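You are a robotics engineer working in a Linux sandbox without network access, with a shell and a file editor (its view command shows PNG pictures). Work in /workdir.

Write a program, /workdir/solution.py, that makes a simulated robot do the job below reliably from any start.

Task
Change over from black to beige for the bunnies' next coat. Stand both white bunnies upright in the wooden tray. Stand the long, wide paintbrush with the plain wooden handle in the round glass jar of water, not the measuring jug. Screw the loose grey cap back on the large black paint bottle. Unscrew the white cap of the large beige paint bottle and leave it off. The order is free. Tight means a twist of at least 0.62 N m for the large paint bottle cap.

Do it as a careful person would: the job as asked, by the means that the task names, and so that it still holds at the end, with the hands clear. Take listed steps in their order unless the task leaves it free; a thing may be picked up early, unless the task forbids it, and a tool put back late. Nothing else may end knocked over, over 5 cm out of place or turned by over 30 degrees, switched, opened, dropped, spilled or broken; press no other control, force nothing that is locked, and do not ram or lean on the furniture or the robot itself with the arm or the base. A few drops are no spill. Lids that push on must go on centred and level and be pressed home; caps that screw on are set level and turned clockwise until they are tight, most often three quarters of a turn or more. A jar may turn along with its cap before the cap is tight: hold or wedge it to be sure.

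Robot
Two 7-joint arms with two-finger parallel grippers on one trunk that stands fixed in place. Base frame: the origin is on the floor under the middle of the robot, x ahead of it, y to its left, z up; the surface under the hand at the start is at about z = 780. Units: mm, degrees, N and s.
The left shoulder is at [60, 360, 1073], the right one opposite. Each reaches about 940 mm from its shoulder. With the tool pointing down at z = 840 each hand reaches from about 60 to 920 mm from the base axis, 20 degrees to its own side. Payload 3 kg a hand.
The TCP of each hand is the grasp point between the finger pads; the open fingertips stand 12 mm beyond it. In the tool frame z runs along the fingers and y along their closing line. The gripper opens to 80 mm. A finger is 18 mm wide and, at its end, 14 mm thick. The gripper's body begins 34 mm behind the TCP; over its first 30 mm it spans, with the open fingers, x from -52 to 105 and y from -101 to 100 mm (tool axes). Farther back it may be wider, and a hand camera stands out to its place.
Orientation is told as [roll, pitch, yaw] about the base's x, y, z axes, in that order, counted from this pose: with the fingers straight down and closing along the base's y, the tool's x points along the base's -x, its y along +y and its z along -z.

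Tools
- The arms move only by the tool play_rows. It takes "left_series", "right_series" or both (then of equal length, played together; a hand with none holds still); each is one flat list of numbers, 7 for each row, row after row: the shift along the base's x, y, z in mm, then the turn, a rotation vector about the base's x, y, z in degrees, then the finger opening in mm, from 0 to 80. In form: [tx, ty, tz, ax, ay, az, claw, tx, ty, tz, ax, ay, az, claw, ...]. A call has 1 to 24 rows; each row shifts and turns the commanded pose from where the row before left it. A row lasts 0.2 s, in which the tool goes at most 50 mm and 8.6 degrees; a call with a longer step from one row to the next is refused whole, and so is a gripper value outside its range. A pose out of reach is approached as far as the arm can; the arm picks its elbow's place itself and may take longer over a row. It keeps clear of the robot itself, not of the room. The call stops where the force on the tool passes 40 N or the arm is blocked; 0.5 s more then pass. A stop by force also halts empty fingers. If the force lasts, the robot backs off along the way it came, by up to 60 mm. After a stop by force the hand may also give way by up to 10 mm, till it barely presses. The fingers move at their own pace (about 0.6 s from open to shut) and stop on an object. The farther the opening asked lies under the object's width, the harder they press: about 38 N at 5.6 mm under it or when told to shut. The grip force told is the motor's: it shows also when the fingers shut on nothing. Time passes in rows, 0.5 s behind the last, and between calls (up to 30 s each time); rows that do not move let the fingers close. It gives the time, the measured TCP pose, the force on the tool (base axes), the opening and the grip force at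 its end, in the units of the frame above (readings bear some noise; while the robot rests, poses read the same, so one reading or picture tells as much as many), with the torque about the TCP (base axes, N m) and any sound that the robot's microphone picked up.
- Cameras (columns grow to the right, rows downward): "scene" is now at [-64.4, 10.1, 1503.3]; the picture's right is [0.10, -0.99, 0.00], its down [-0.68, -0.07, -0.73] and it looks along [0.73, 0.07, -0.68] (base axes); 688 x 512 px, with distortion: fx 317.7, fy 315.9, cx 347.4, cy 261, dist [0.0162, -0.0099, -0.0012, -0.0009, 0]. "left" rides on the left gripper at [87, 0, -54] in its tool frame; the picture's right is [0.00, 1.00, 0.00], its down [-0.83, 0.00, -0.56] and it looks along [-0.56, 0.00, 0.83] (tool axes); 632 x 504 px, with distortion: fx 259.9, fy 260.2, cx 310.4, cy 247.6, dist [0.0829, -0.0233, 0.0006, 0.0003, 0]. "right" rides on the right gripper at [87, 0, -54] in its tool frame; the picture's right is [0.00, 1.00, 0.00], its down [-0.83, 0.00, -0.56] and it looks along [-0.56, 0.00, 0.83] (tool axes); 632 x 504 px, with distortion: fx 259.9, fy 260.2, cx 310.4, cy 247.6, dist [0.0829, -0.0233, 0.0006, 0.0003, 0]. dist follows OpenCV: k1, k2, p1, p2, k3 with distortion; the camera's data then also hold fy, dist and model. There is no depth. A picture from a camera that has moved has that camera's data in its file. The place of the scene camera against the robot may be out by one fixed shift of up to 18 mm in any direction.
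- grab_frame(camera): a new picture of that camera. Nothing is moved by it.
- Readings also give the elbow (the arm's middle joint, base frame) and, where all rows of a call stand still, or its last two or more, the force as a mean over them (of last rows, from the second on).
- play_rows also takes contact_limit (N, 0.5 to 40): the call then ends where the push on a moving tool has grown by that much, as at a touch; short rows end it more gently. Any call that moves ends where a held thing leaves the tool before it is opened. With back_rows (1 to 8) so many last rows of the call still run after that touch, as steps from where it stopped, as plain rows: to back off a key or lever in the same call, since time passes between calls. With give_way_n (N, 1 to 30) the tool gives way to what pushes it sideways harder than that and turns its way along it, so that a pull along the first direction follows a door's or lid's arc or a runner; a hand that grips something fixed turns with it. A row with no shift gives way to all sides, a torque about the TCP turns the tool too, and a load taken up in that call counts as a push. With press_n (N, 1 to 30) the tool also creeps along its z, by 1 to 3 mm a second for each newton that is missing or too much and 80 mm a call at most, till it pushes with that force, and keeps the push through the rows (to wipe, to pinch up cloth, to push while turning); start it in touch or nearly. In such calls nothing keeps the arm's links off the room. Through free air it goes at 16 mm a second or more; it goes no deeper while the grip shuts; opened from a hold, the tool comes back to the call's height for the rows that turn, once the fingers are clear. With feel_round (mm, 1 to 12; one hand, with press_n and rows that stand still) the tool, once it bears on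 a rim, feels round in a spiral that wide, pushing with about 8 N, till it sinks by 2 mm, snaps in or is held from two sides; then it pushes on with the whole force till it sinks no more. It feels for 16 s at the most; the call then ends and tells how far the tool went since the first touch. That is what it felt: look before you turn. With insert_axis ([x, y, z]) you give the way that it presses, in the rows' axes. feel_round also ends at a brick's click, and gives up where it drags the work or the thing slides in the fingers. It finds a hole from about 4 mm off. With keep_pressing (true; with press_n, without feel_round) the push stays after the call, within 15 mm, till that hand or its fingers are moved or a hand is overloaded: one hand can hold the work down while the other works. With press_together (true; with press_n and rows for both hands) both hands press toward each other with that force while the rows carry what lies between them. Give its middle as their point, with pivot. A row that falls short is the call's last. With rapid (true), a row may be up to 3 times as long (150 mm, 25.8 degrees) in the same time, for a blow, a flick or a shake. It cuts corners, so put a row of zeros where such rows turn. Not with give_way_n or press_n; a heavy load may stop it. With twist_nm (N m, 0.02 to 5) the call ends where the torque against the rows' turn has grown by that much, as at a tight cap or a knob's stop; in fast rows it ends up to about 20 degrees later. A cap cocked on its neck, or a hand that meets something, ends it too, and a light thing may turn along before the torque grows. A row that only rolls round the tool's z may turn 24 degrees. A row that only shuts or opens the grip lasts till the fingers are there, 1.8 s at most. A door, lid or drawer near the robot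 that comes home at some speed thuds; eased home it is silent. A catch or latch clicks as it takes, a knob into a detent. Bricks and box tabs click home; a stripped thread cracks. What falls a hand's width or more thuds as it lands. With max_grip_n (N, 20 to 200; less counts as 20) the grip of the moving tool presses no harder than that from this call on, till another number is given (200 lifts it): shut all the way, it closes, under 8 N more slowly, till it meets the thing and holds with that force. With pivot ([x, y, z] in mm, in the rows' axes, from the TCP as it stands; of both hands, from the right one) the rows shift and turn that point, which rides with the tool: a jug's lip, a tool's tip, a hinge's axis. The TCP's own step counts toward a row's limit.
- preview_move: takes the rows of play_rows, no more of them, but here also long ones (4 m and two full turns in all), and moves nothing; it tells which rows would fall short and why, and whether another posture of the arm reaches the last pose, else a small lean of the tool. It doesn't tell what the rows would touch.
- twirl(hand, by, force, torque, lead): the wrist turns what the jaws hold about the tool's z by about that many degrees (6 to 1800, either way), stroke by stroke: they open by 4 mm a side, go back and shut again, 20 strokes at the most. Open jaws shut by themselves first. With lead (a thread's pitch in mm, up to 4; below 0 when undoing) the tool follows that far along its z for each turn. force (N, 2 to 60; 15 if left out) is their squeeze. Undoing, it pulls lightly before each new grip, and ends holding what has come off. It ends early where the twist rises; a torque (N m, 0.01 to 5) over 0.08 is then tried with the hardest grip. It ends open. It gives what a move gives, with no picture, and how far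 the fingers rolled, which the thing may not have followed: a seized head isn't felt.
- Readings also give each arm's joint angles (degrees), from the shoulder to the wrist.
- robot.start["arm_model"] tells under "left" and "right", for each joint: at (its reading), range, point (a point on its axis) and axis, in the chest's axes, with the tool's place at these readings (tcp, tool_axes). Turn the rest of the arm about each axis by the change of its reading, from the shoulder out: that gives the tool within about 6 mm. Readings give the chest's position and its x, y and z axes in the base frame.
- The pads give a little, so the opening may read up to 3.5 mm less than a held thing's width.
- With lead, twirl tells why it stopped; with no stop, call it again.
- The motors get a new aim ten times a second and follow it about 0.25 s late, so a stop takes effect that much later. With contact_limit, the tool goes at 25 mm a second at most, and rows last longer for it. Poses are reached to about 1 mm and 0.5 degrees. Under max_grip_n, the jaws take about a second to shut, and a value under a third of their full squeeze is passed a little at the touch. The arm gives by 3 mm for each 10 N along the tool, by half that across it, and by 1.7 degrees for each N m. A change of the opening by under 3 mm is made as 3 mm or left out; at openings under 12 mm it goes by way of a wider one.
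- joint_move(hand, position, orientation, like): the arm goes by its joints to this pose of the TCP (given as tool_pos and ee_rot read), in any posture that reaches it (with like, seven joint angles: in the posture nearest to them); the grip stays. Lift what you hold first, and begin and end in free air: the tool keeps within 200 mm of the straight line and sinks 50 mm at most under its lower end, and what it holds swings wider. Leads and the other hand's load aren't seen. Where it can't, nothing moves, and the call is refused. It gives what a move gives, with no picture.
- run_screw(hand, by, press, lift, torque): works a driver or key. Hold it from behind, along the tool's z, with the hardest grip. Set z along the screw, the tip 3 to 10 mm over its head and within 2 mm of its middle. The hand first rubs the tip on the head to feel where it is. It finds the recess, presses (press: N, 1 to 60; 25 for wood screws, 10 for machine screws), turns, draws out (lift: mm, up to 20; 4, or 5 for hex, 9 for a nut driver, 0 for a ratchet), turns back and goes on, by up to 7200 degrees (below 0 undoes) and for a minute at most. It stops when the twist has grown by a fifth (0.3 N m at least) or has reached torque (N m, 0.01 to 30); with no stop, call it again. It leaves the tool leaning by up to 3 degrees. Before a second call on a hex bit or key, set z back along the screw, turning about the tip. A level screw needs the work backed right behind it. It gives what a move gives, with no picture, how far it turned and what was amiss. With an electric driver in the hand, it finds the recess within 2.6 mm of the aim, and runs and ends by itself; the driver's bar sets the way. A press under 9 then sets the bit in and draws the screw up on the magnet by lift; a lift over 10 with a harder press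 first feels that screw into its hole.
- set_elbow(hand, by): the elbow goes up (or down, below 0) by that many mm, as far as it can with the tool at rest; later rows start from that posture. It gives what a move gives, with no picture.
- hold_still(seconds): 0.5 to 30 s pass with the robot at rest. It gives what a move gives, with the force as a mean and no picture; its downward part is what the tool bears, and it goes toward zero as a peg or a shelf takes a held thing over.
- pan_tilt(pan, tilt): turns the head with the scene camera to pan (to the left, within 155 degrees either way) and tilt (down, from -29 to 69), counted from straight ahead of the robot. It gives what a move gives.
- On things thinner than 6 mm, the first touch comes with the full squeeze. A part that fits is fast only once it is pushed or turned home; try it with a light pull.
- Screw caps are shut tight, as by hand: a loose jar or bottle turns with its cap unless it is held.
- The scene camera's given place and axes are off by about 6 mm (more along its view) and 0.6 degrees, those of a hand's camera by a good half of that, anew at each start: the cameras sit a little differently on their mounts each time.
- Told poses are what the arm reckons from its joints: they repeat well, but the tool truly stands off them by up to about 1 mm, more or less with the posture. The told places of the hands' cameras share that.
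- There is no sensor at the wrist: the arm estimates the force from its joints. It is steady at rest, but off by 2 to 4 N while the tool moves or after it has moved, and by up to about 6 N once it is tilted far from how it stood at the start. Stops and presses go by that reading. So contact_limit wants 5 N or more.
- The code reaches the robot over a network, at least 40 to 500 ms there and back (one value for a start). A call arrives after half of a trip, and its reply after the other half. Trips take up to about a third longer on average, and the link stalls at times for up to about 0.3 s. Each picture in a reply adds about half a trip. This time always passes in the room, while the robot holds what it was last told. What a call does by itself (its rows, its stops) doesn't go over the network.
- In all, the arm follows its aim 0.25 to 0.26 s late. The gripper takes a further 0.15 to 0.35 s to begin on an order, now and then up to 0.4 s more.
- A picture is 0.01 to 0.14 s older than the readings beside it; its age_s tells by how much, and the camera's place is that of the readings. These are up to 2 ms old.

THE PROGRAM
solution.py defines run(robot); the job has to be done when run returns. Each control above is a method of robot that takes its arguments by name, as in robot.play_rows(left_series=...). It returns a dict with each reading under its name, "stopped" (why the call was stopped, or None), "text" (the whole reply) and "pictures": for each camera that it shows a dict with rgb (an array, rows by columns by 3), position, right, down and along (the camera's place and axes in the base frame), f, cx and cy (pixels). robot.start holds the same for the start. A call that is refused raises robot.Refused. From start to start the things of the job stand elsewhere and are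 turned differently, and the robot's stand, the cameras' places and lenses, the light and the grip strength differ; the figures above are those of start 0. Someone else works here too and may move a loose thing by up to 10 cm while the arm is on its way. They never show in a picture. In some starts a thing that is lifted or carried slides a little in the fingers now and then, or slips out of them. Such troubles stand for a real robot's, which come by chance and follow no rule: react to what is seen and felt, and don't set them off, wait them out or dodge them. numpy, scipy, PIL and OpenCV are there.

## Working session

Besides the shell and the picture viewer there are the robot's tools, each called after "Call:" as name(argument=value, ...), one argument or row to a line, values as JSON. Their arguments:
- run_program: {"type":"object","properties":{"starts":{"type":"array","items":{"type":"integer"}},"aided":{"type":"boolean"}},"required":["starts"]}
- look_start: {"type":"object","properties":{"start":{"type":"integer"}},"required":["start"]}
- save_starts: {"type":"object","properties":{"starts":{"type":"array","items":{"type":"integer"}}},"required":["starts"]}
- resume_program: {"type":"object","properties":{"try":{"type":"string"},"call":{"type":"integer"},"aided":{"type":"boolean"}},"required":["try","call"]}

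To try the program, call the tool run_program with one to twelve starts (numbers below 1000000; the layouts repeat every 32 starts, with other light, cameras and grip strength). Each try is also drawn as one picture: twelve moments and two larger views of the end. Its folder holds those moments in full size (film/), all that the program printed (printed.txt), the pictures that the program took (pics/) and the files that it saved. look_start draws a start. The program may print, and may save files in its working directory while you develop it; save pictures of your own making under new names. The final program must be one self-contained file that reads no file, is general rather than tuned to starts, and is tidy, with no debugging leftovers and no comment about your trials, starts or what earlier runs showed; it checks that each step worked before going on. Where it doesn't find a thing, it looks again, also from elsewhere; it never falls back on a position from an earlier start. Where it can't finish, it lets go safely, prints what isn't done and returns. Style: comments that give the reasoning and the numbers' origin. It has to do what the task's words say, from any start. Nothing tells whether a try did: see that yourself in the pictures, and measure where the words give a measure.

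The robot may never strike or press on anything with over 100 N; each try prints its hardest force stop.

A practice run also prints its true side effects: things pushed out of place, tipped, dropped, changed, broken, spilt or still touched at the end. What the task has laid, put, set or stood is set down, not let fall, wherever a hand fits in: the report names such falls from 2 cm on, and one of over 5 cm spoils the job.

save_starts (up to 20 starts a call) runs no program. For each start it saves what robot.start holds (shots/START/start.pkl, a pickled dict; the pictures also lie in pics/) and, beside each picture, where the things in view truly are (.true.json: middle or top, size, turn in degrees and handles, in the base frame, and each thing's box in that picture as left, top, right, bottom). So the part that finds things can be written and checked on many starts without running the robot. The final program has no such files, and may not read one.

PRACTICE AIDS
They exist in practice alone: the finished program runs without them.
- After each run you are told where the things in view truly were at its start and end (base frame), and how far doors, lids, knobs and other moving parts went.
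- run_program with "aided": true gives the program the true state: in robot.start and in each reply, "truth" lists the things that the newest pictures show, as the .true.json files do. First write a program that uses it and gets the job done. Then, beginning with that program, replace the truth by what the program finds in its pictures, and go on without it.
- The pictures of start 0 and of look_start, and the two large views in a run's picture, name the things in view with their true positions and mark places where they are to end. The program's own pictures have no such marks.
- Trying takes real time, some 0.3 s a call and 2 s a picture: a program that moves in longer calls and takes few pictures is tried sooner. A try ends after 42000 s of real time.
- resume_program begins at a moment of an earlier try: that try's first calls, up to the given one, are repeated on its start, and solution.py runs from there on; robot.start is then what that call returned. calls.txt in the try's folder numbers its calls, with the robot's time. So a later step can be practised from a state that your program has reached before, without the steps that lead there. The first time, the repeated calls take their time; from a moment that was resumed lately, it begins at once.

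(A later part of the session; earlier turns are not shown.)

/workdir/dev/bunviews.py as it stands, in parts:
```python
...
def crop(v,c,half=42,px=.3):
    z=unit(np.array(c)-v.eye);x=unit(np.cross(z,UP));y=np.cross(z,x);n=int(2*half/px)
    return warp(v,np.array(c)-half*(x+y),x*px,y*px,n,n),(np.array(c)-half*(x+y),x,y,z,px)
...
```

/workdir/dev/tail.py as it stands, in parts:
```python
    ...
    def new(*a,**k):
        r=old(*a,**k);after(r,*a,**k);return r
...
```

```bash
cd /workdir && sed -n 296,336p runs/061_start362/calls.txt | tr '\n' ';'; echo; sed -n 480,618p runs/061_start362/calls.txt | tr '\n' ';'; echo; ls runs/061_start362/pics | grep png | tr '\n' ' '; cat runs/061_start362/pics/$(ls runs/061_start362/pics | grep json | tail -1); python3 - <<'E'
from PIL import Image
import glob
fs=sorted(glob.glob('runs/061_start362/film/*'))[7:]
W=Image.new('RGB',(1500,1000))
for i,f in enumerate(fs):
    W.paste(Image.open(f).crop((320,60,570,260)).resize((500,400),Image.LANCZOS),(500*(i%3),400*(i//3)))
W.crop((0,0,1500,800)).save('/tmp/m362.png')
E
```

```text
296 762.6 s play_rows;297 763.1 s grab_frame;298 767.2 s play_rows;299 768.7 s joint_move;300 770.2 s joint_move;301 774.1 s play_rows;302 774.5 s grab_frame;303 777.6 s play_rows;304 778.0 s grab_frame;305 781.2 s play_rows;306 782.6 s joint_move;307 784.0 s joint_move;308 784.4 s grab_frame;309 788.4 s play_rows;310 790.1 s joint_move;311 792.2 s joint_move;312 792.6 s grab_frame;313 795.7 s play_rows;314 796.1 s grab_frame;315 799.2 s play_rows;316 799.6 s grab_frame;317 803.1 s play_rows;318 805.3 s play_rows;319 811.1 s play_rows;320 811.5 s grab_frame;321 815.7 s play_rows;322 817.8 s play_rows;323 820.2 s play_rows;324 822.0 s play_rows;325 825.9 s play_rows;326 826.4 s grab_frame;327 830.0 s play_rows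;328 833.9 s play_rows;329 839.6 s play_rows;330 842.0 s play_rows;331 844.2 s play_rows;332 846.5 s play_rows;333 848.0 s play_rows;334 851.3 s play_rows;335 853.5 s play_rows;336 857.4 s play_rows;
480 1267.6 s play_rows;481 1269.2 s joint_move;482 1271.5 s play_rows;483 1273.1 s play_rows;484 1274.8 s play_rows;485 1276.3 s play_rows;486 1277.8 s play_rows;487 1279.7 s play_rows;488 1280.1 s grab_frame;489 1283.4 s play_rows;490 1283.7 s grab_frame;491 1286.4 s play_rows;492 1286.8 s grab_frame;493 1290.6 s play_rows;494 1291.1 s grab_frame;495 1294.8 s play_rows;496 1296.7 s play_rows;497 1297.1 s grab_frame;498 1300.4 s play_rows;499 1300.9 s grab_frame;500 1303.6 s play_rows;501 1304.0 s grab_frame;502 1307.7 s play_rows;503 1308.1 s grab_frame;504 1311.8 s play_rows;505 1339.3 s play_rows;506 1340.8 s joint_move;507 1341.3 s grab_frame;508 1344.5 s play_rows;509 1344.9 s grab_frame;510 1348.0 s play_rows;511 1349.6 s joint_move;512 1350.0 s grab_frame;513 1354.4 s play_rows;514 1355.9 s joint_move;515 1357.3 s joint_move;516 1357.8 s grab_frame;517 1360.9 s play_rows;518 1361.4 s grab_frame;519 1364.8 s play_rows;520 1366.4 s joint_move;521 1366.8 s grab_frame;522 1387.8 s play_rows;523 1389.3 s play_rows;524 1395.1 s play_rows;525 1396.5 s play_rows;526 1403.1 s play_rows;527 1403.6 s grab_frame;528 1405.9 s play_rows;529 1409.1 s play_rows;530 1410.7 s joint_move;531 1412.3 s joint_move;532 1412.7 s grab_frame;533 1415.8 s play_rows;534 1416.2 s grab_frame;535 1419.3 s play_rows;536 1420.9 s joint_move;537 1421.3 s grab_frame;538 1441.4 s play_rows;539 1442.9 s play_rows;540 1448.7 s play_rows;541 1450.0 s play_rows;542 1456.5 s play_rows;543 1460.2 s play_rows;544 1462.2 s play_rows;545 1464.5 s play_rows;546 1466.8 s play_rows;547 1471.9 s play_rows;548 1473.4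 s joint_move;549 1474.9 s joint_move;550 1475.3 s grab_frame;551 1478.9 s play_rows;552 1482.8 s play_rows;553 1488.5 s play_rows;554 1491.5 s play_rows;555 1493.7 s play_rows;556 1496.0 s play_rows;557 1498.1 s play_rows;558 1500.5 s play_rows;559 1502.4 s play_rows;560 1506.5 s play_rows;561 1508.6 s play_rows;562 1512.5 s play_rows;563 1512.9 s grab_frame;564 1516.0 s play_rows;565 1516.5 s grab_frame;566 1519.6 s play_rows;567 1520.0 s grab_frame;568 1522.7 s play_rows;569 1526.4 s play_rows;570 1528.0 s joint_move;571 1528.4 s grab_frame;572 1531.5 s play_rows;573 1531.9 s grab_frame;574 1535.1 s play_rows;575 1536.8 s joint_move;576 1537.2 s grab_frame;577 1542.7 s play_rows;578 1544.3 s joint_move;579 1544.7 s grab_frame;580 1547.8 s play_rows;581 1548.2 s grab_frame;582 1551.4 s play_rows;583 1553.1 s joint_move;584 1553.5 s grab_frame;585 1587.7 s play_rows;586 1589.2 s joint_move;587 1590.6 s joint_move;588 1591.0 s grab_frame;589 1594.1 s play_rows;590 1594.6 s grab_frame;591 1597.7 s play_rows;592 1599.4 s joint_move;593 1599.8 s grab_frame;594 1632.7 s play_rows;595 1634.2 s joint_move;596 1635.7 s joint_move;597 1639.2 s play_rows;598 1640.8 s joint_move;599 1642.5 s joint_move;600 1643.0 s grab_frame;601 1646.1 s play_rows;602 1646.6 s grab_frame;603 1649.8 s play_rows;604 1650.2 s grab_frame;605 1654.2 s play_rows;606 1658.2 s play_rows;607 1659.8 s joint_move;608 1660.1 s grab_frame;609 1663.3 s play_rows;610 1663.7 s grab_frame;611 1666.8 s play_rows;612 1667.1 s grab_frame;613 1671.2 s play_rows;614 1672.6 s joint_move;615 1674.1 s joint_move;616 1675.8 s play_rows;617 1677.4 s play_rows;618 1679.1 s play_rows;
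000_left.png 000_right.png 000_scene.png 007_left.png 010_left.png 012_left.png 015_left.png 019_right.png 021_right.png 024_right.png 026_right.png 032_left.png 035_left.png 039_left.png 042_left.png 044_left.png 047_left.png 051_left.png 054_left.png 056_left.png 062_left.png 075_left.png 097_left.png 108_left.png 123_left.png 128_left.png 130_left.png 133_left.png 136_left.png 139_left.png 141_left.png 144_left.png 146_left.png 154_right.png 156_right.png 158_right.png 160_right.png 163_right.png 165_right.png 172_left.png 178_right.png 180_right.png 186_right.png 249_right.png 251_right.png 254_right.png 258_left.png 260_left.png 262_left.png 269_right.png 273_left.png 276_left.png 338_left.png 342_left.png 344_left.png 349_right.png 351_right.png 355_right.png 359_right.png 361_right.png 364_right.png 368_right.png 374_right.png 386_right.png 388_right.png 390_right.png 392_right.png 394_right.png 396_right.png 400_right.png 403_right.png 405_right.png 407_right.png 409_right.png 411_right.png 413_right.png 415_right.png 417_right.png 419_right.png 421_right.png 423_right.png 432_left.png 434_left.png 436_left.png 438_left.png 441_right.png 443_right.png 445_right.png 447_right.png 451_right.png 453_right.png 456_right.png 460_right.png 462_right.png 465_right.png 473_right.png 478_right.png 480_right.png 483_right.png 496_left.png 498_left.png 500_left.png 502_left.png 505_right.png 507_right.png 509_right.png 511_right.png 516_right.png 518_right.png 521_right.png 525_right.png 527_right.png 530_right.png 544_left.png 546_left.png 548_left.png 550_left.png 553_right.png 555_right.png 557_right.png 559_right.png 564_right.png 566_right.png 569_right.png 573_right.png 575_right.png 578_right.png 584_right.png 590_right.png 592_right.png 595_right.png 608_right.png 622_right.png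 624_right.png 626_right.png 630_left.png 632_left.png 635_left.png 638_left.png 640_left.png 643_left.png 648_left.png 650_left.png 653_left.png 660_right.png 662_right.png 664_right.png 668_left.png 670_left.png 672_left.png {"position": [362.2, 74.2, 1046.7], "right": [-0.4017, 0.9158, 0.0035], "down": [0.7578, 0.3303, 0.5628], "along": [0.5143, 0.2287, -0.8266], "f": 259.9, "cx": 310.4, "cy": 247.6, "fy": 260.2, "dist": [0.0829, -0.0233, 0.0006, 0.0003, 0], "model": "radial", "age_s": 0.042}
```

View /tmp/m362.png

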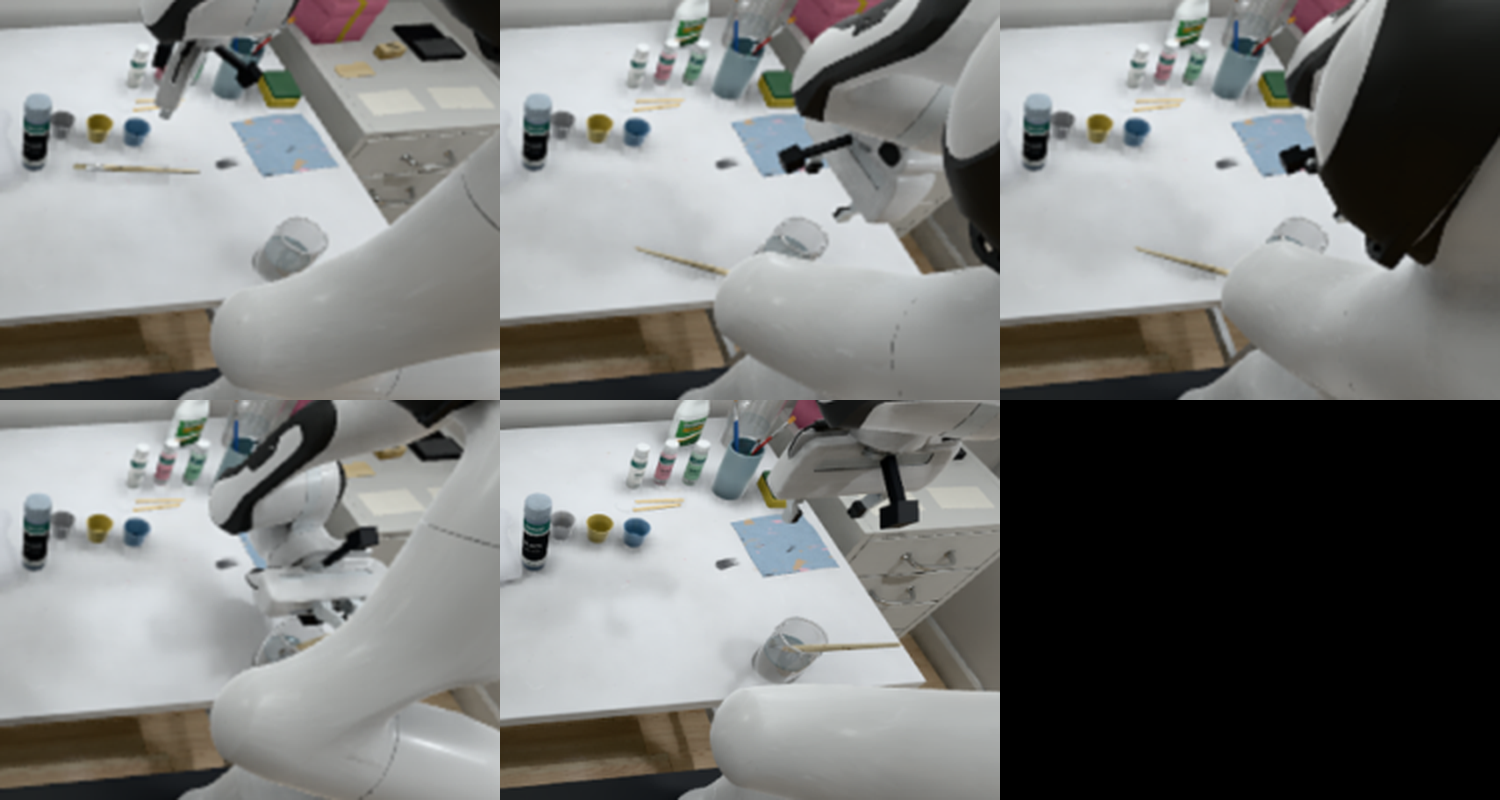

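```bash
cd /workdir && python3 - <<'E'
from PIL import Image, ImageDraw
W=Image.new('RGB',(632*3,504*2))
for i,n in enumerate(['368_right','374_right','386_right','388_right','400_right','608_right']):
    im=Image.open(f'runs/061_start362/pics/{n}.png').convert('RGB'); ImageDraw.Draw(im).text((5,5),n,fill=(255,0,0))
    W.paste(im,(632*(i%3),504*(i//3)))
W.save('/tmp/p362.png')
E
ls dev; cat dev/tail.py
```

```text
base.py
brief.sh
bun.npy
bun2.npy
bunviews.py
cache
calib.py
cam.py
clut.py
colours.py
corner.py
data.py
e1.py
e2.py
e3.py
e4.py
e5.py
e6.py
e7.py
e8.py
e9.py
ed.py
end046_0.png
end046_1.png
evalp.py
evb.py
evc.py
evs.py
final_v1.py
final_v2.py
final_v3.py
fit3.txt
fitbun.py
fitbun2.py
fitbun3.py
foot.png
foot.py
hull.npy
inject_back.py
inject_cap.py
inject_corner.py
inject_drop.py
inject_prop.py
inject_right.py
inject_seat.py
kin.py
layouts.py
lib.py
lying.py
mem.py
mkp.sh
motion0.py
moved.py
padmean.npy
pads.py
pads2.py
pads3.py
paper.py
paper2.py
plan.py
plan2.py
rests.py
seat_test.py
seat_test2.py
sheet.py
sheets.py
spill354.png
src_before_capprop
src_before_propped
src_v1
sum.sh
sweepcap.py
t.py
t1.py
t10.py
t11.py
t12.py
t2.py
t3.py
t4.py
t5.py
t6.py
t7.py
t75.py
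t75b.py
t8.py
t9.py
tail.py
tight.py
turned.py
u1.py
u2.py
world.py


# ---- dev logging
import pickle, time, traceback
_MAXT,_MAXS=12,3000
_L=open('log.txt','w');_meta=[];_T={};_now=[0];_seen=set()
def _log(*a): print('%6.1f'%_now[0],*a,file=_L,flush=True)
def _f(a,n=1): return ' '.join(('%.'+str(n)+'f')%v for v in np.ravel(a))
_NAMES={id(v):k for k,v in list(globals().items()) if isinstance(v,Shape)}
_NAMES.update({id(c):n for n,l in(('GREY_CAP',GREY_CAPS+PROPPED_GREY_CAPS),('WHITE_CAP',WHITE_CAPS+PROPPED_WHITE_CAPS)) for c in l})
_NAMES.update({id(c):'BRUSH' for c in PROPPED_BRUSHES});_NAMES[id(PROPPED_BUNNY)]='BUNNY'
_TN={'BUNNY':'bunny figurine','TRAY':'wooden tray','BRUSH':'wide flat paintbrush','JAR':'rinse jar','GREY_CAP':'large paint bottle cap','WHITE_CAP':'large paint bottle cap','WET_BRUSH':'rinse jar'}
def _s(x):
    n=_NAMES[id(x.shape)];out='%s(%s y%.0f r%d c%.2f e%.2f)'%(n,_f(x.spot,0),x.yaw,x.rest,x.colour,x.edges)
    c=apply(x.pose,[0,0,29.5 if n=='BUNNY' else 0]);ts=_T.get(_TN.get(n,'large paint bottle'),[])
    if ts:
        t=min(ts,key=lambda t:np.linalg.norm((c-t['centre'])[:2]));out+=' err %s'%_f((c-t['centre'])[:2])
    return out
def _truth(r):
    new={}
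    for t in r.get('truth') or []:
        if 'centre' in t and t['name'] in (*_TN.values(),'large paint bottle'): new.setdefault(t['name'],[]).append(t)
    for n,ts in new.items():
        for t in ts:
            k=(n,*np.round(np.array(t['centre'])/4),round(t['tilt']/6))
            if not any(o['name']==n and np.linalg.norm(np.subtract(o['centre'],t['centre']))<2.5 and abs(o['tilt']-t['tilt'])<4 and abs((o['yaw']-t['yaw']+180)%360-180)<6 for o in _T.get(n,[])):
                _log('      TRUE',n,_f(t['centre'],0),'yaw',t['yaw'],'tilt',t['tilt'])
        _T[n]=ts+[o for o in _T.get(n,[]) if all(np.linalg.norm(np.subtract(o['centre'],t['centre']))>8 for t in ts)][:4]
def _wrap(cls,name,after):
    old=getattr(cls,name) if cls else globals()[name]
    def new(*a,**k):
        r=old(*a,**k);after(r,*a,**k);return r
    setattr(cls,name,new) if cls else globals().__setitem__(name,new)
_play=Arm.play
def _p(self,rows,**k):
    if _now[0]>_MAXS: raise _Cap()
    try: return _play(self,rows,**k)
    finally:
        r=self.readings;_now[0]=r['time'];_truth(r);t=r['text']
        if self.load:
            L=self.load;n=_NAMES[id(L.shape)];P=self.pose@L.pose;c=apply(P,[0,0,{'BUNNY':29.5,'BRUSH':5}.get(n,12)]);ts=[x for x in r.get('truth') or [] if x['name']==_TN[n] and 'centre' in x]
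            if ts:
                x=min(ts,key=lambda x:np.linalg.norm(c-x['centre']));d=np.r_[(x['centre']-c)@self.pose[:3,:3],x['tilt']-np.degrees(np.arccos(np.clip(P[2,2],-1,1)))]
                if np.abs(d-getattr(L,'dev',0)).max()>4 and np.abs(d[:3]).max()<70: L.dev=d;_log('  SLID',n,_f(d,0),'opening',self.read('opening'),'of',L.width)
        if r['stopped'] or 'leant' in t and 'stops so far' not in t: _log('   stop',self.name,_f(self.coordinates(self.pose)),'|',' '.join(t.split('head pan')[1].split('\n')[1:])[:260])
Arm.play=_p
def _snap(self,screens=()):
    r=self.robot.grab_frame(camera=self.name);p=r['pictures'][self.name];_truth(r)
    v=View(p,self.pose,float(self.read('opening')),self.mount,[*screens,*([apply(self.pose,h) for h in self.load.hulls] if self.load else [])])
    q={k:x for k,x in p.items() if k!='rgb'};q.update(truth=r.get('truth'),cam=self.name,tag=traceback.extract_stack()[-2].name,tool=v.tool,opening=v.opening,screens=v.screens,time=_now[0]);_meta.append(q);pickle.dump(_meta,open('meta.pkl','wb'));v.n=len(_meta)-1
    return v
Arm.snap=_snap
_wrap(Job,'find',lambda r,s,n,v,*a,**k:_log('  find',n,'v%d+%d'%(v[0].n,len(v)),*[_s(x) for x in r[:2]]))
_wrap(Job,'inspect',lambda r,s,n,*a:_log('inspect',n,_s(r)))
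_wrap(Job,'still_there',lambda r,s,n,a:_log('still',n,r))
_wrap(Job,'brush_stands',lambda r,s:_log('wet',r,_s(s.things['wet brush'])))
_wrap(Job,'take_hold',lambda r,s,n,*a:_log('held',_s(s.things[n]),r[1],'q',_f(s.holder.read('joint angles'),0),'ik',_f(s.holder.postures(s.holder.pose[None])[0],0)))
_wrap(Job,'lower',lambda r,s,a,t,w:_log('lowered',_f((a.pose-t)[:3,3])))
_wrap(Job,'travel_alone',lambda r,s,a,g:_log('  at',a.name,_f(a.coordinates(g),0),'q',_f(a.read('joint angles'),0)))
_wrap(Arm,'grip',lambda r,s,o:o==0 and _log('  grip',s.name,r,'F',s.read('grip_force'),'T',s.read('torque')[2]))
_wrap(Arm,'twist',lambda r,s,d,n,**k:_log('  twist',d,'%.1f'%r[0],'T',s.read('torque')[2],'other',s.readings[('left' if s.side<0 else 'right')+'_torque'][2],'F',_f(s.read('ft_force')),'z',s.pose[2,3]))
_wrap(None,'best_transfer',lambda r,*a:_log('grasp %.0f'%r[0],r[1] and (r[1].name,_f(r[2].pose[:3,3],0),'cost %.0f'%r[2].cost)))
_print=print
class _Cap(BaseException): pass
_nt=[0]
def _init(self,*a):
    import sys;f=sys._getframe(1).f_locals
    if 'goal' in f: _log('  goal',_f(f['self'].coordinates(f['goal']),0),'is',_f(f['self'].coordinates(f['self'].pose),0),'joints',_f(f['self'].read('joint angles'),0))
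    Exception.__init__(self,*a);_log('TROUBLE',*a);_nt[0]+=1
    if _nt[0]>=_MAXT: raise _Cap()
Trouble.__init__=_init
_run=run
def run(robot):
    _truth(robot.start);t0=time.process_time()
    try: _run(robot)
    except _Cap: print('DEV CAP')
    finally: print('time %.0f cpu %.0f pictures %d'%(_now[0],time.process_time()-t0,len(_meta)))
```

View /tmp/p362.png

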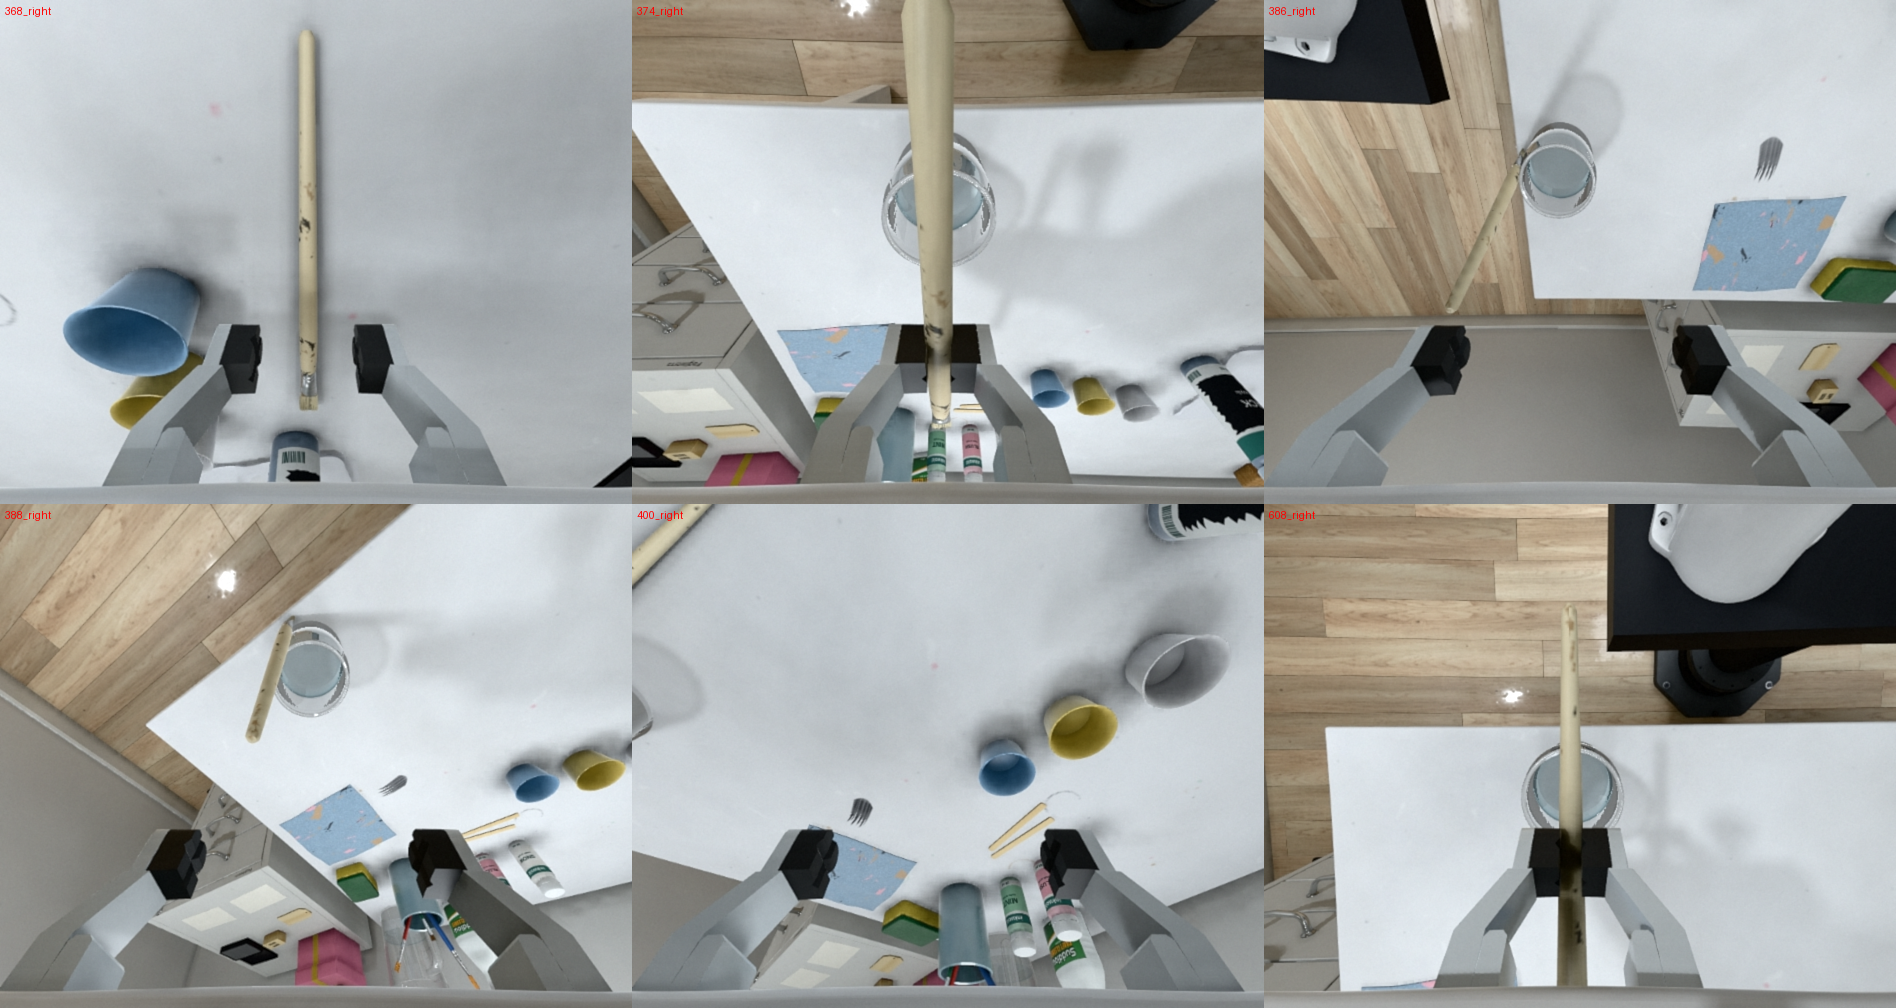

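```bash
cd /workdir && cat > dev/ends.py <<'E'
import sys,glob
from PIL import Image, ImageDraw
b=sys.argv[1]
ds=sorted(glob.glob(f'runs/{b}_start*'))
W=Image.new('RGB',(1800,380*((len(ds)+1)//2)))
for i,d in enumerate(ds):
    f=sorted(glob.glob(d+'/film/*'))[-1]
    im=Image.open(f).convert('RGB').crop((90,60,540,250)).resize((900,380),Image.LANCZOS)
    ImageDraw.Draw(im).text((5,5),d[-8:],fill=(255,0,0))
    W.paste(im,(900*(i%2),380*(i//2)))
W.save(f'/tmp/ends{b}.png')
E
python3 dev/ends.py 061
cat > dev/diag.py <<'E'
import numpy as np
def run(robot):
    s=robot.start
    for k in ('time','right_tool_pos','right_ee_rot','right_opening','right_grip_force','right_ft_force','left_tool_pos','left_ee_rot','left_joint angles'): print(k,s.get(k))
    r=robot.grab_frame(camera='right')
    for t in r.get('truth') or []:
        if t['name'] in ('wide flat paintbrush','rinse jar'): print({k:v for k,v in t.items() if k in('name','centre','yaw','tilt','axes')})
E
cp dev/diag.py solution.py
```

```text
(no output)
```

View /tmp/ends061.png

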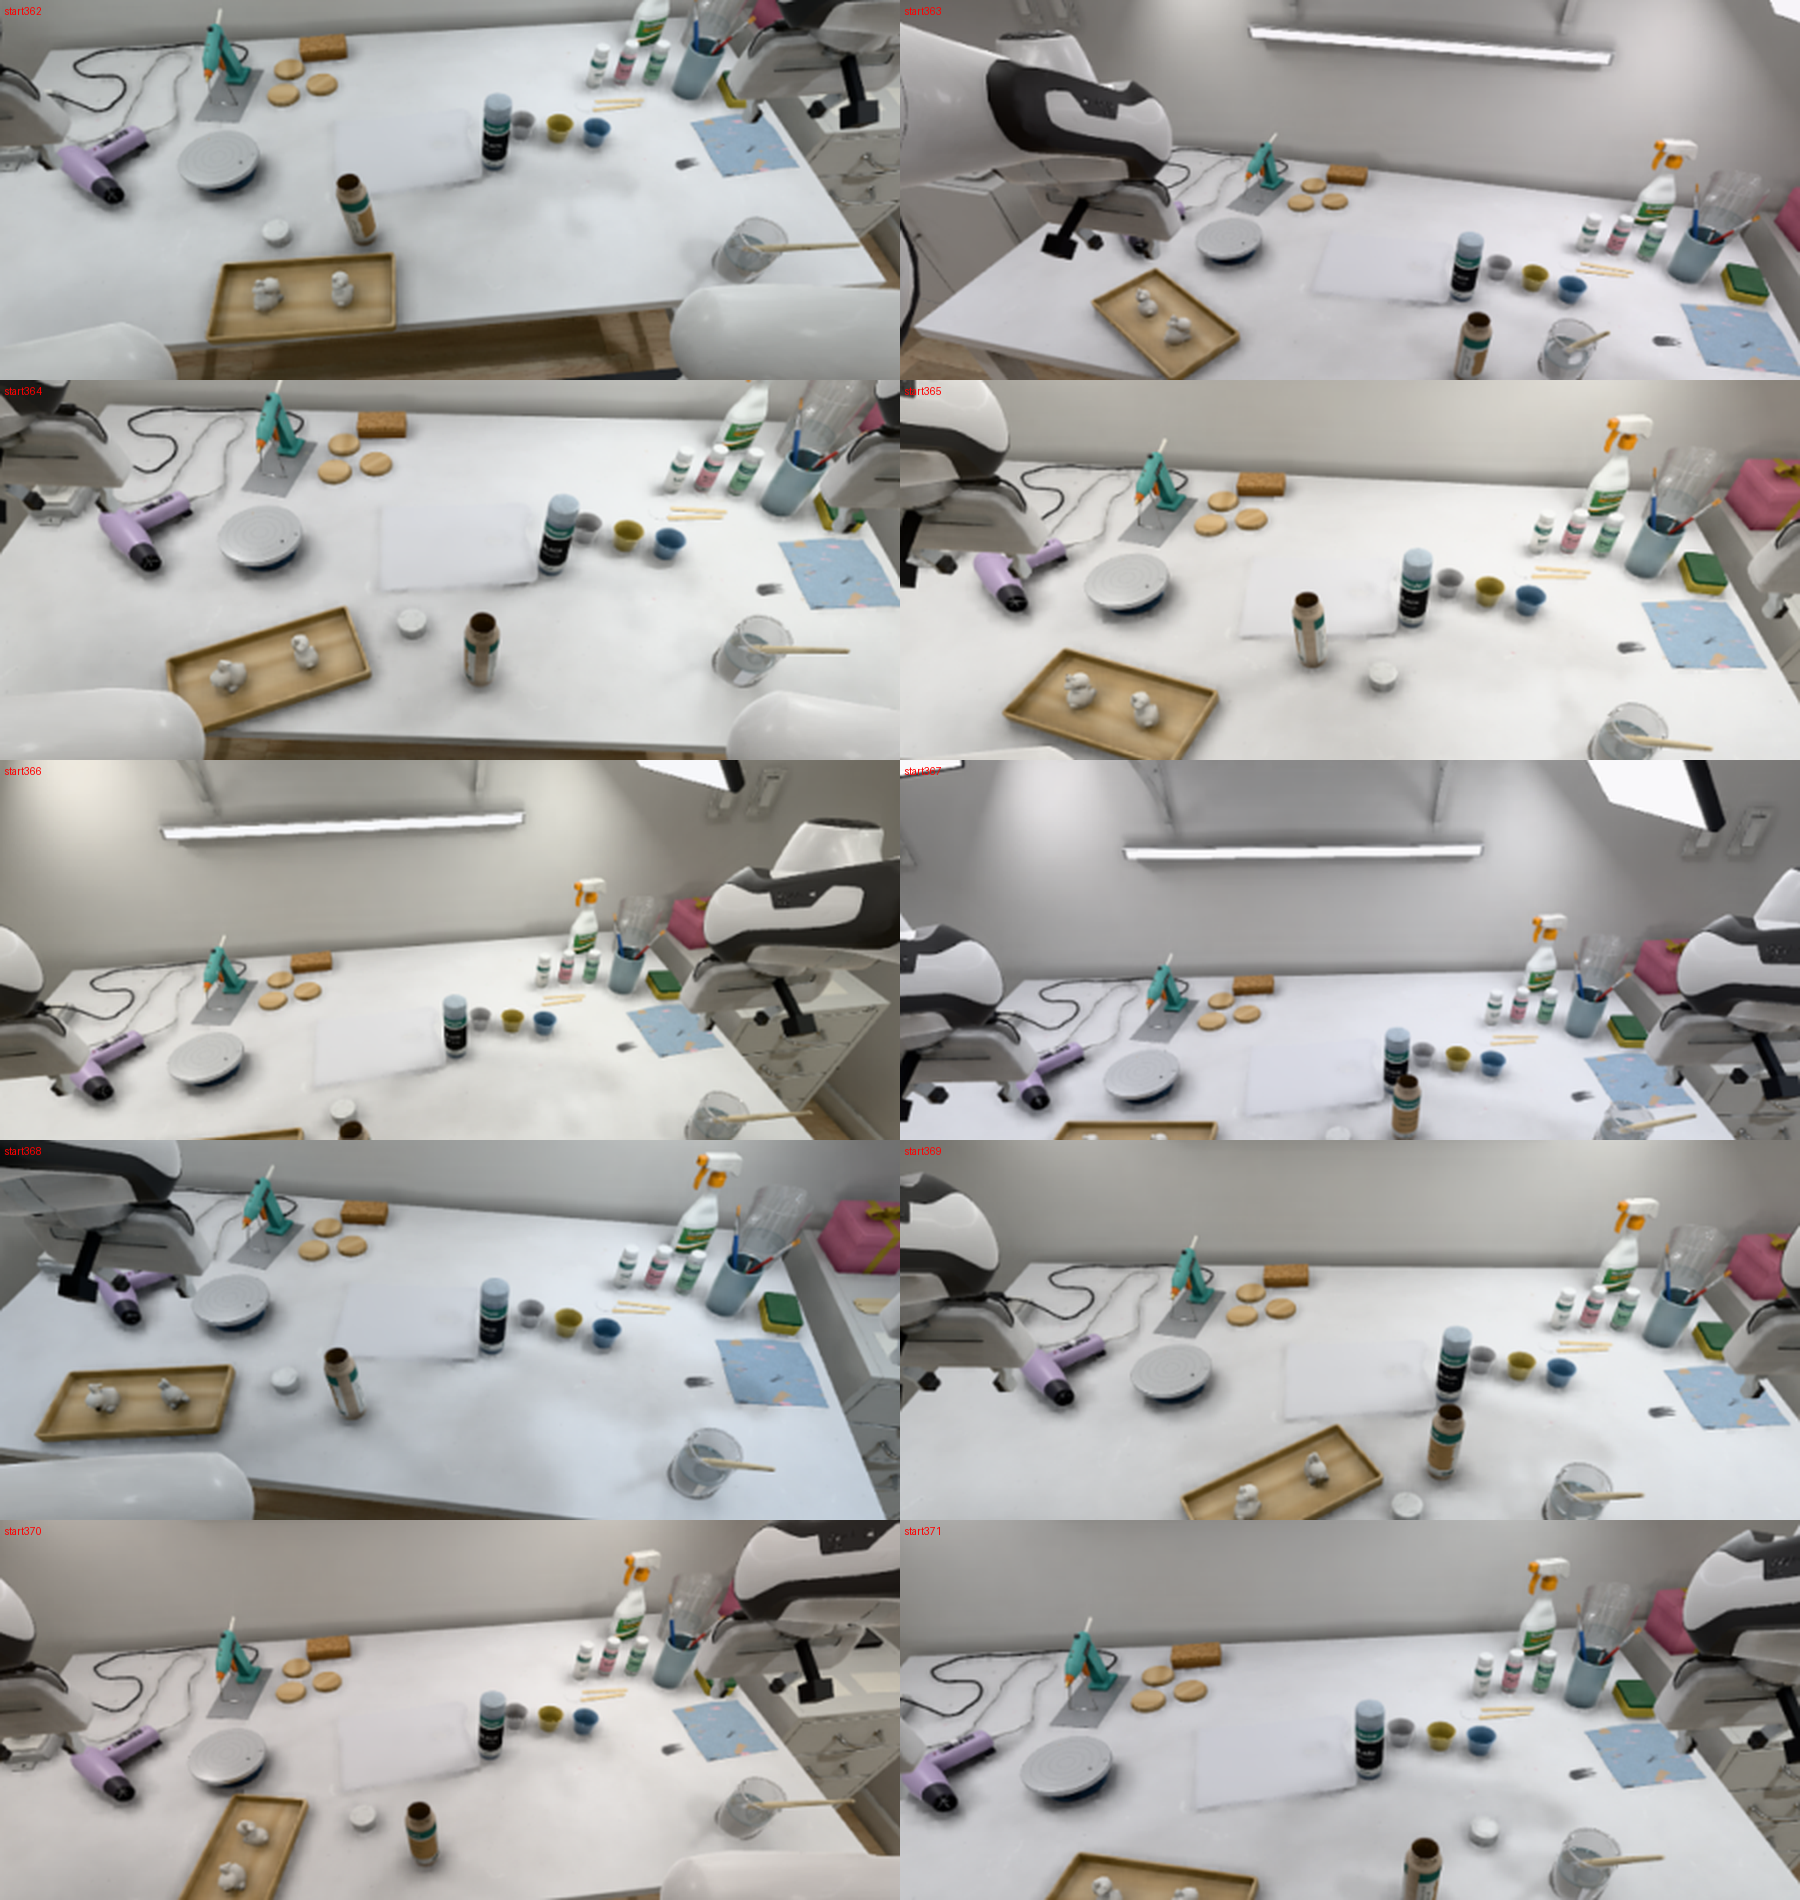

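Call:
resume_program(
  try="061_start362",
  call=324,
  aided=true,
)

```text
start 362: the program ran to its end; ended at 823 s after 1 calls; force stops 0; side effects: brush is still touched; picture: runs/062_start362/film.png
truly, at the start (base frame, mm): bunny figurine middle [634.0, 17.0, 810.0], turned 128.0 degrees; wooden tray top [334.0, 212.0, 785.0], turned -91.0 degrees; bunny figurine middle [688.0, 184.0, 810.0], turned 151.0 degrees; wide flat paintbrush middle [585.0, -356.0, 785.0], turned 82.0 degrees; rinse jar middle [325.0, -542.0, 828.0], turned -164.0 degrees; large paint bottle middle [627.0, -148.0, 851.0], turned -112.0 degrees; large paint bottle middle [463.0, 118.0, 851.0], turned 31.0 degrees; large paint bottle cap middle [463.0, 118.0, 919.0], turned 30.0 degrees; wooden tray middle [334.0, 212.0, 791.0], turned -91.0 degrees; large paint bottle cap middle [470.0, -250.0, 792.0], turned -90.0 degrees; banding wheel plate middle [650.0, 395.0, 820.0], turned to 0.0 degrees (shut 0.0, open 360.0); lower palette sheet middle [678.0, 41.0, 780.0], its own corners [[557.0, 178.0, 783.0], [568.0, -87.0, 781.0], [792.0, -90.0, 780.0], [787.0, 190.0, 786.0]], 100% lying open; upper palette sheet middle [682.0, 35.0, 781.0], its own corners [[556.0, 172.0, 783.0], [584.0, -111.0, 787.0], [798.0, -104.0, 785.0], [786.0, 188.0, 786.0]], 100% lying open; paint cup middle [695.0, -295.0, 798.0], turned -90.0 degrees; paint cup middle [675.0, -370.0, 798.0], turned -90.0 degrees; paint cup middle [713.0, -218.0, 798.0], turned -90.0 degrees
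truly, at the end (base frame, mm): bunny figurine middle [336.0, 274.0, 815.0], turned 138.0 degrees; wooden tray top [334.0, 212.0, 785.0], turned -91.0 degrees; bunny figurine middle [334.0, 152.0, 815.0], turned 174.0 degrees; wide flat paintbrush middle [585.0, -356.0, 841.0], turned 82.0 degrees; rinse jar middle [325.0, -542.0, 828.0], turned -164.0 degrees; large paint bottle middle [628.0, -148.0, 851.0], turned -114.0 degrees; large paint bottle middle [462.0, 118.0, 851.0], turned 31.0 degrees; paint cup middle [675.0, -370.0, 798.0], turned -90.0 degrees; paint cup middle [695.0, -295.0, 798.0], turned -90.0 degrees; wooden stir stick middle [775.0, -450.0, 781.0], turned -86.0 degrees; paint cup middle [713.0, -218.0, 798.0], turned -90.0 degrees; wooden stir stick middle [797.0, -462.0, 781.0], turned -93.0 degrees; large paint bottle cap middle [628.0, -148.0, 919.0], turned 158.0 degrees; small paint bottle cap middle [860.0, -415.0, 865.0], turned -76.0 degrees; small paint bottle middle [860.0, -415.0, 823.0], turned -76.0 degrees; small paint bottle middle [868.0, -483.0, 823.0], turned -91.0 degrees
truly, parts that move: banding wheel plate turns from 0 (shut) to 360 (open) degrees: 0 at the start, 0 to 0 on the way, 0 at the end; craft dryer switch slides from 0 (shut) to 12 (open) mm: 0 at the start, 0 to 0 on the way, 0 at the end; glue gun trigger turns from 0 (shut) to 22 (open) degrees: -0 at the start, -0 to -0 on the way, -0 at the end
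time 822.0
right_tool_pos [580.3, -390.5, 854.9]
right_ee_rot [0.0, 0.1, 82.2]
right_opening 8.2
right_grip_force 35.1
right_ft_force [0.7, 0.7, 0.1]
left_tool_pos [400.5, 499.7, 1060.8]
left_ee_rot [0.1, 0.0, -0.1]
left_joint angles [-22.3, -31.5, 0.0, 151.1, -0.1, 60.4, -22.4]
{'name': 'wide flat paintbrush', 'centre': [585.0, -356.0, 841.0], 'yaw': 82.0, 'tilt': 10}
{'name': 'rinse jar', 'centre': [325.0, -542.0, 828.0], 'yaw': -164.0, 'tilt': 0}
```

Call:
resume_program(
  try="061_start362",
  call=325,
  aided=true,
)

```text
start 362: the program ran to its end; ended at 827 s after 1 calls; force stops 0; side effects: brush is still touched; picture: runs/063_start362/film.png
truly, at the start (base frame, mm): bunny figurine middle [634.0, 17.0, 810.0], turned 128.0 degrees; wooden tray top [334.0, 212.0, 785.0], turned -91.0 degrees; bunny figurine middle [688.0, 184.0, 810.0], turned 151.0 degrees; wide flat paintbrush middle [585.0, -356.0, 785.0], turned 82.0 degrees; rinse jar middle [325.0, -542.0, 828.0], turned -164.0 degrees; large paint bottle middle [627.0, -148.0, 851.0], turned -112.0 degrees; large paint bottle middle [463.0, 118.0, 851.0], turned 31.0 degrees; large paint bottle cap middle [463.0, 118.0, 919.0], turned 30.0 degrees; wooden tray middle [334.0, 212.0, 791.0], turned -91.0 degrees; large paint bottle cap middle [470.0, -250.0, 792.0], turned -90.0 degrees; banding wheel plate middle [650.0, 395.0, 820.0], turned to 0.0 degrees (shut 0.0, open 360.0); lower palette sheet middle [678.0, 41.0, 780.0], its own corners [[557.0, 178.0, 783.0], [568.0, -87.0, 781.0], [792.0, -90.0, 780.0], [787.0, 190.0, 786.0]], 100% lying open; upper palette sheet middle [682.0, 35.0, 781.0], its own corners [[556.0, 172.0, 783.0], [584.0, -111.0,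 787.0], [798.0, -104.0, 785.0], [786.0, 188.0, 786.0]], 100% lying open; paint cup middle [695.0, -295.0, 798.0], turned -90.0 degrees; paint cup middle [675.0, -370.0, 798.0], turned -90.0 degrees; paint cup middle [713.0, -218.0, 798.0], turned -90.0 degrees
truly, at the end (base frame, mm): bunny figurine middle [336.0, 274.0, 815.0], turned 138.0 degrees; wooden tray top [334.0, 212.0, 785.0], turned -91.0 degrees; bunny figurine middle [334.0, 152.0, 815.0], turned 174.0 degrees; wide flat paintbrush middle [359.0, -541.0, 960.0], turned 0.0 degrees; rinse jar middle [325.0, -542.0, 828.0], turned -164.0 degrees; large paint bottle middle [628.0, -148.0, 851.0], turned -114.0 degrees; large paint bottle middle [462.0, 118.0, 851.0], turned 31.0 degrees; large paint bottle cap middle [475.0, 275.0, 792.0], turned 55.0 degrees; banding wheel plate middle [650.0, 395.0, 820.0], turned to 0.0 degrees (shut 0.0, open 360.0); banding wheel middle [650.0, 395.0, 797.0], turned -90.0 degrees; craft dryer middle [680.0, 594.0, 809.0], turned -135.0 degrees; cleaning rag middle [633.0, -687.0, 781.0], its own corners [[541.0, -608.0, 781.0], [553.0, -775.0, 781.0], [720.0, -764.0, 783.0], [708.0, -597.0, 781.0]], 100% lying open; wooden tray middle [334.0, 212.0, 791.0], turned -91.0 degrees; craft dryer switch middle [720.0, 611.0, 829.0], slid to 0.0 (shut 0.0, open 12.0); paint cup middle [675.0, -370.0, 798.0], turned -90.0 degrees
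truly, parts that move: banding wheel plate turns from 0 (shut) to 360 (open) degrees: 0 at the start, 0 to 0 on the way, 0 at the end; craft dryer switch slides from 0 (shut) to 12 (open) mm: 0 at the start, 0 to 0 on the way, 0 at the end
time 825.9
right_tool_pos [324.7, -540.9, 974.1]
right_ee_rot [0.0, -0.5, 0.1]
right_opening 8.2
right_grip_force 35.1
right_ft_force [1.1, 1.6, -0.1]
left_tool_pos [400.5, 499.7, 1060.8]
left_ee_rot [0.1, 0.0, -0.1]
left_joint angles [-22.3, -31.5, 0.0, 151.1, -0.1, 60.4, -22.4]
{'name': 'wide flat paintbrush', 'centre': [359.0, -541.0, 960.0], 'yaw': 0.0, 'tilt': 10}
{'name': 'rinse jar', 'centre': [325.0, -542.0, 828.0], 'yaw': -164.0, 'tilt': 0}
```

Call:
resume_program(
  try="061_start362",
  call=329,
  aided=true,
)

```text
start 362: the program ran to its end; ended at 840 s after 1 calls; force stops 0; side effects: brush is still touched; picture: runs/064_start362/film.png
truly, at the start (base frame, mm): bunny figurine middle [634.0, 17.0, 810.0], turned 128.0 degrees; wooden tray top [334.0, 212.0, 785.0], turned -91.0 degrees; bunny figurine middle [688.0, 184.0, 810.0], turned 151.0 degrees; wide flat paintbrush middle [585.0, -356.0, 785.0], turned 82.0 degrees; rinse jar middle [325.0, -542.0, 828.0], turned -164.0 degrees; large paint bottle middle [627.0, -148.0, 851.0], turned -112.0 degrees; large paint bottle middle [463.0, 118.0, 851.0], turned 31.0 degrees; large paint bottle cap middle [463.0, 118.0, 919.0], turned 30.0 degrees; wooden tray middle [334.0, 212.0, 791.0], turned -91.0 degrees; large paint bottle cap middle [470.0, -250.0, 792.0], turned -90.0 degrees; banding wheel plate middle [650.0, 395.0, 820.0], turned to 0.0 degrees (shut 0.0, open 360.0); lower palette sheet middle [678.0, 41.0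, 780.0], its own corners [[557.0, 178.0, 783.0], [568.0, -87.0, 781.0], [792.0, -90.0, 780.0], [787.0, 190.0, 786.0]], 100% lying open; upper palette sheet middle [682.0, 35.0, 781.0], its own corners [[556.0, 172.0, 783.0], [584.0, -111.0, 787.0], [798.0, -104.0, 785.0], [786.0, 188.0, 786.0]], 100% lying open; paint cup middle [695.0, -295.0, 798.0], turned -90.0 degrees; paint cup middle [675.0, -370.0, 798.0], turned -90.0 degrees; paint cup middle [713.0, -218.0, 798.0], turned -90.0 degrees
truly, at the end (base frame, mm): bunny figurine middle [336.0, 274.0, 815.0], turned 138.0 degrees; wooden tray top [334.0, 212.0, 785.0], turned -91.0 degrees; bunny figurine middle [334.0, 152.0, 815.0], turned 174.0 degrees; wide flat paintbrush middle [286.0, -541.0, 936.0], turned 0.0 degrees; rinse jar middle [325.0, -542.0, 828.0], turned -164.0 degrees; large paint bottle middle [628.0, -148.0, 851.0], turned -114.0 degrees; large paint bottle middle [462.0, 118.0, 851.0], turned 31.0 degrees; large paint bottle cap middle [475.0, 275.0, 792.0], turned 55.0 degrees; banding wheel plate middle [650.0, 395.0, 820.0], turned to 0.0 degrees (shut 0.0, open 360.0); banding wheel middle [650.0, 395.0, 797.0], turned -90.0 degrees; craft dryer middle [680.0, 594.0, 809.0], turned -135.0 degrees; wooden tray middle [334.0, 212.0, 791.0], turned -91.0 degrees; craft dryer switch middle [720.0, 611.0, 829.0], slid to 0.0 (shut 0.0, open 12.0); cleaning rag middle [633.0, -687.0, 781.0], its own corners [[541.0, -608.0, 781.0], [553.0, -775.0, 781.0], [720.0, -764.0, 783.0], [708.0, -597.0, 781.0]], 100% lying open
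truly, parts that move: banding wheel plate turns from 0 (shut) to 360 (open) degrees: 0 at the start, 0 to 0 on the way, 0 at the end; craft dryer switch slides from 0 (shut) to 12 (open) mm: 0 at the start, 0 to 0 on the way, 0 at the end
time 839.0
right_tool_pos [283.7, -541.0, 972.2]
right_ee_rot [-0.4, 66.0, -0.4]
right_opening 8.1
right_grip_force 34.8
right_ft_force [-0.6, 0.3, 0.2]
left_tool_pos [400.6, 499.7, 1060.8]
left_ee_rot [0.1, 0.0, -0.1]
left_joint angles [-22.3, -31.5, 0.0, 151.1, -0.1, 60.4, -22.4]
{'name': 'wide flat paintbrush', 'centre': [286.0, -541.0, 936.0], 'yaw': 0.0, 'tilt': 75}
{'name': 'rinse jar', 'centre': [325.0, -542.0, 828.0], 'yaw': -164.0, 'tilt': 0}
```

```bash
cd /workdir && cp dev/final_v3.py solution.py
```

```text
(no output)
```

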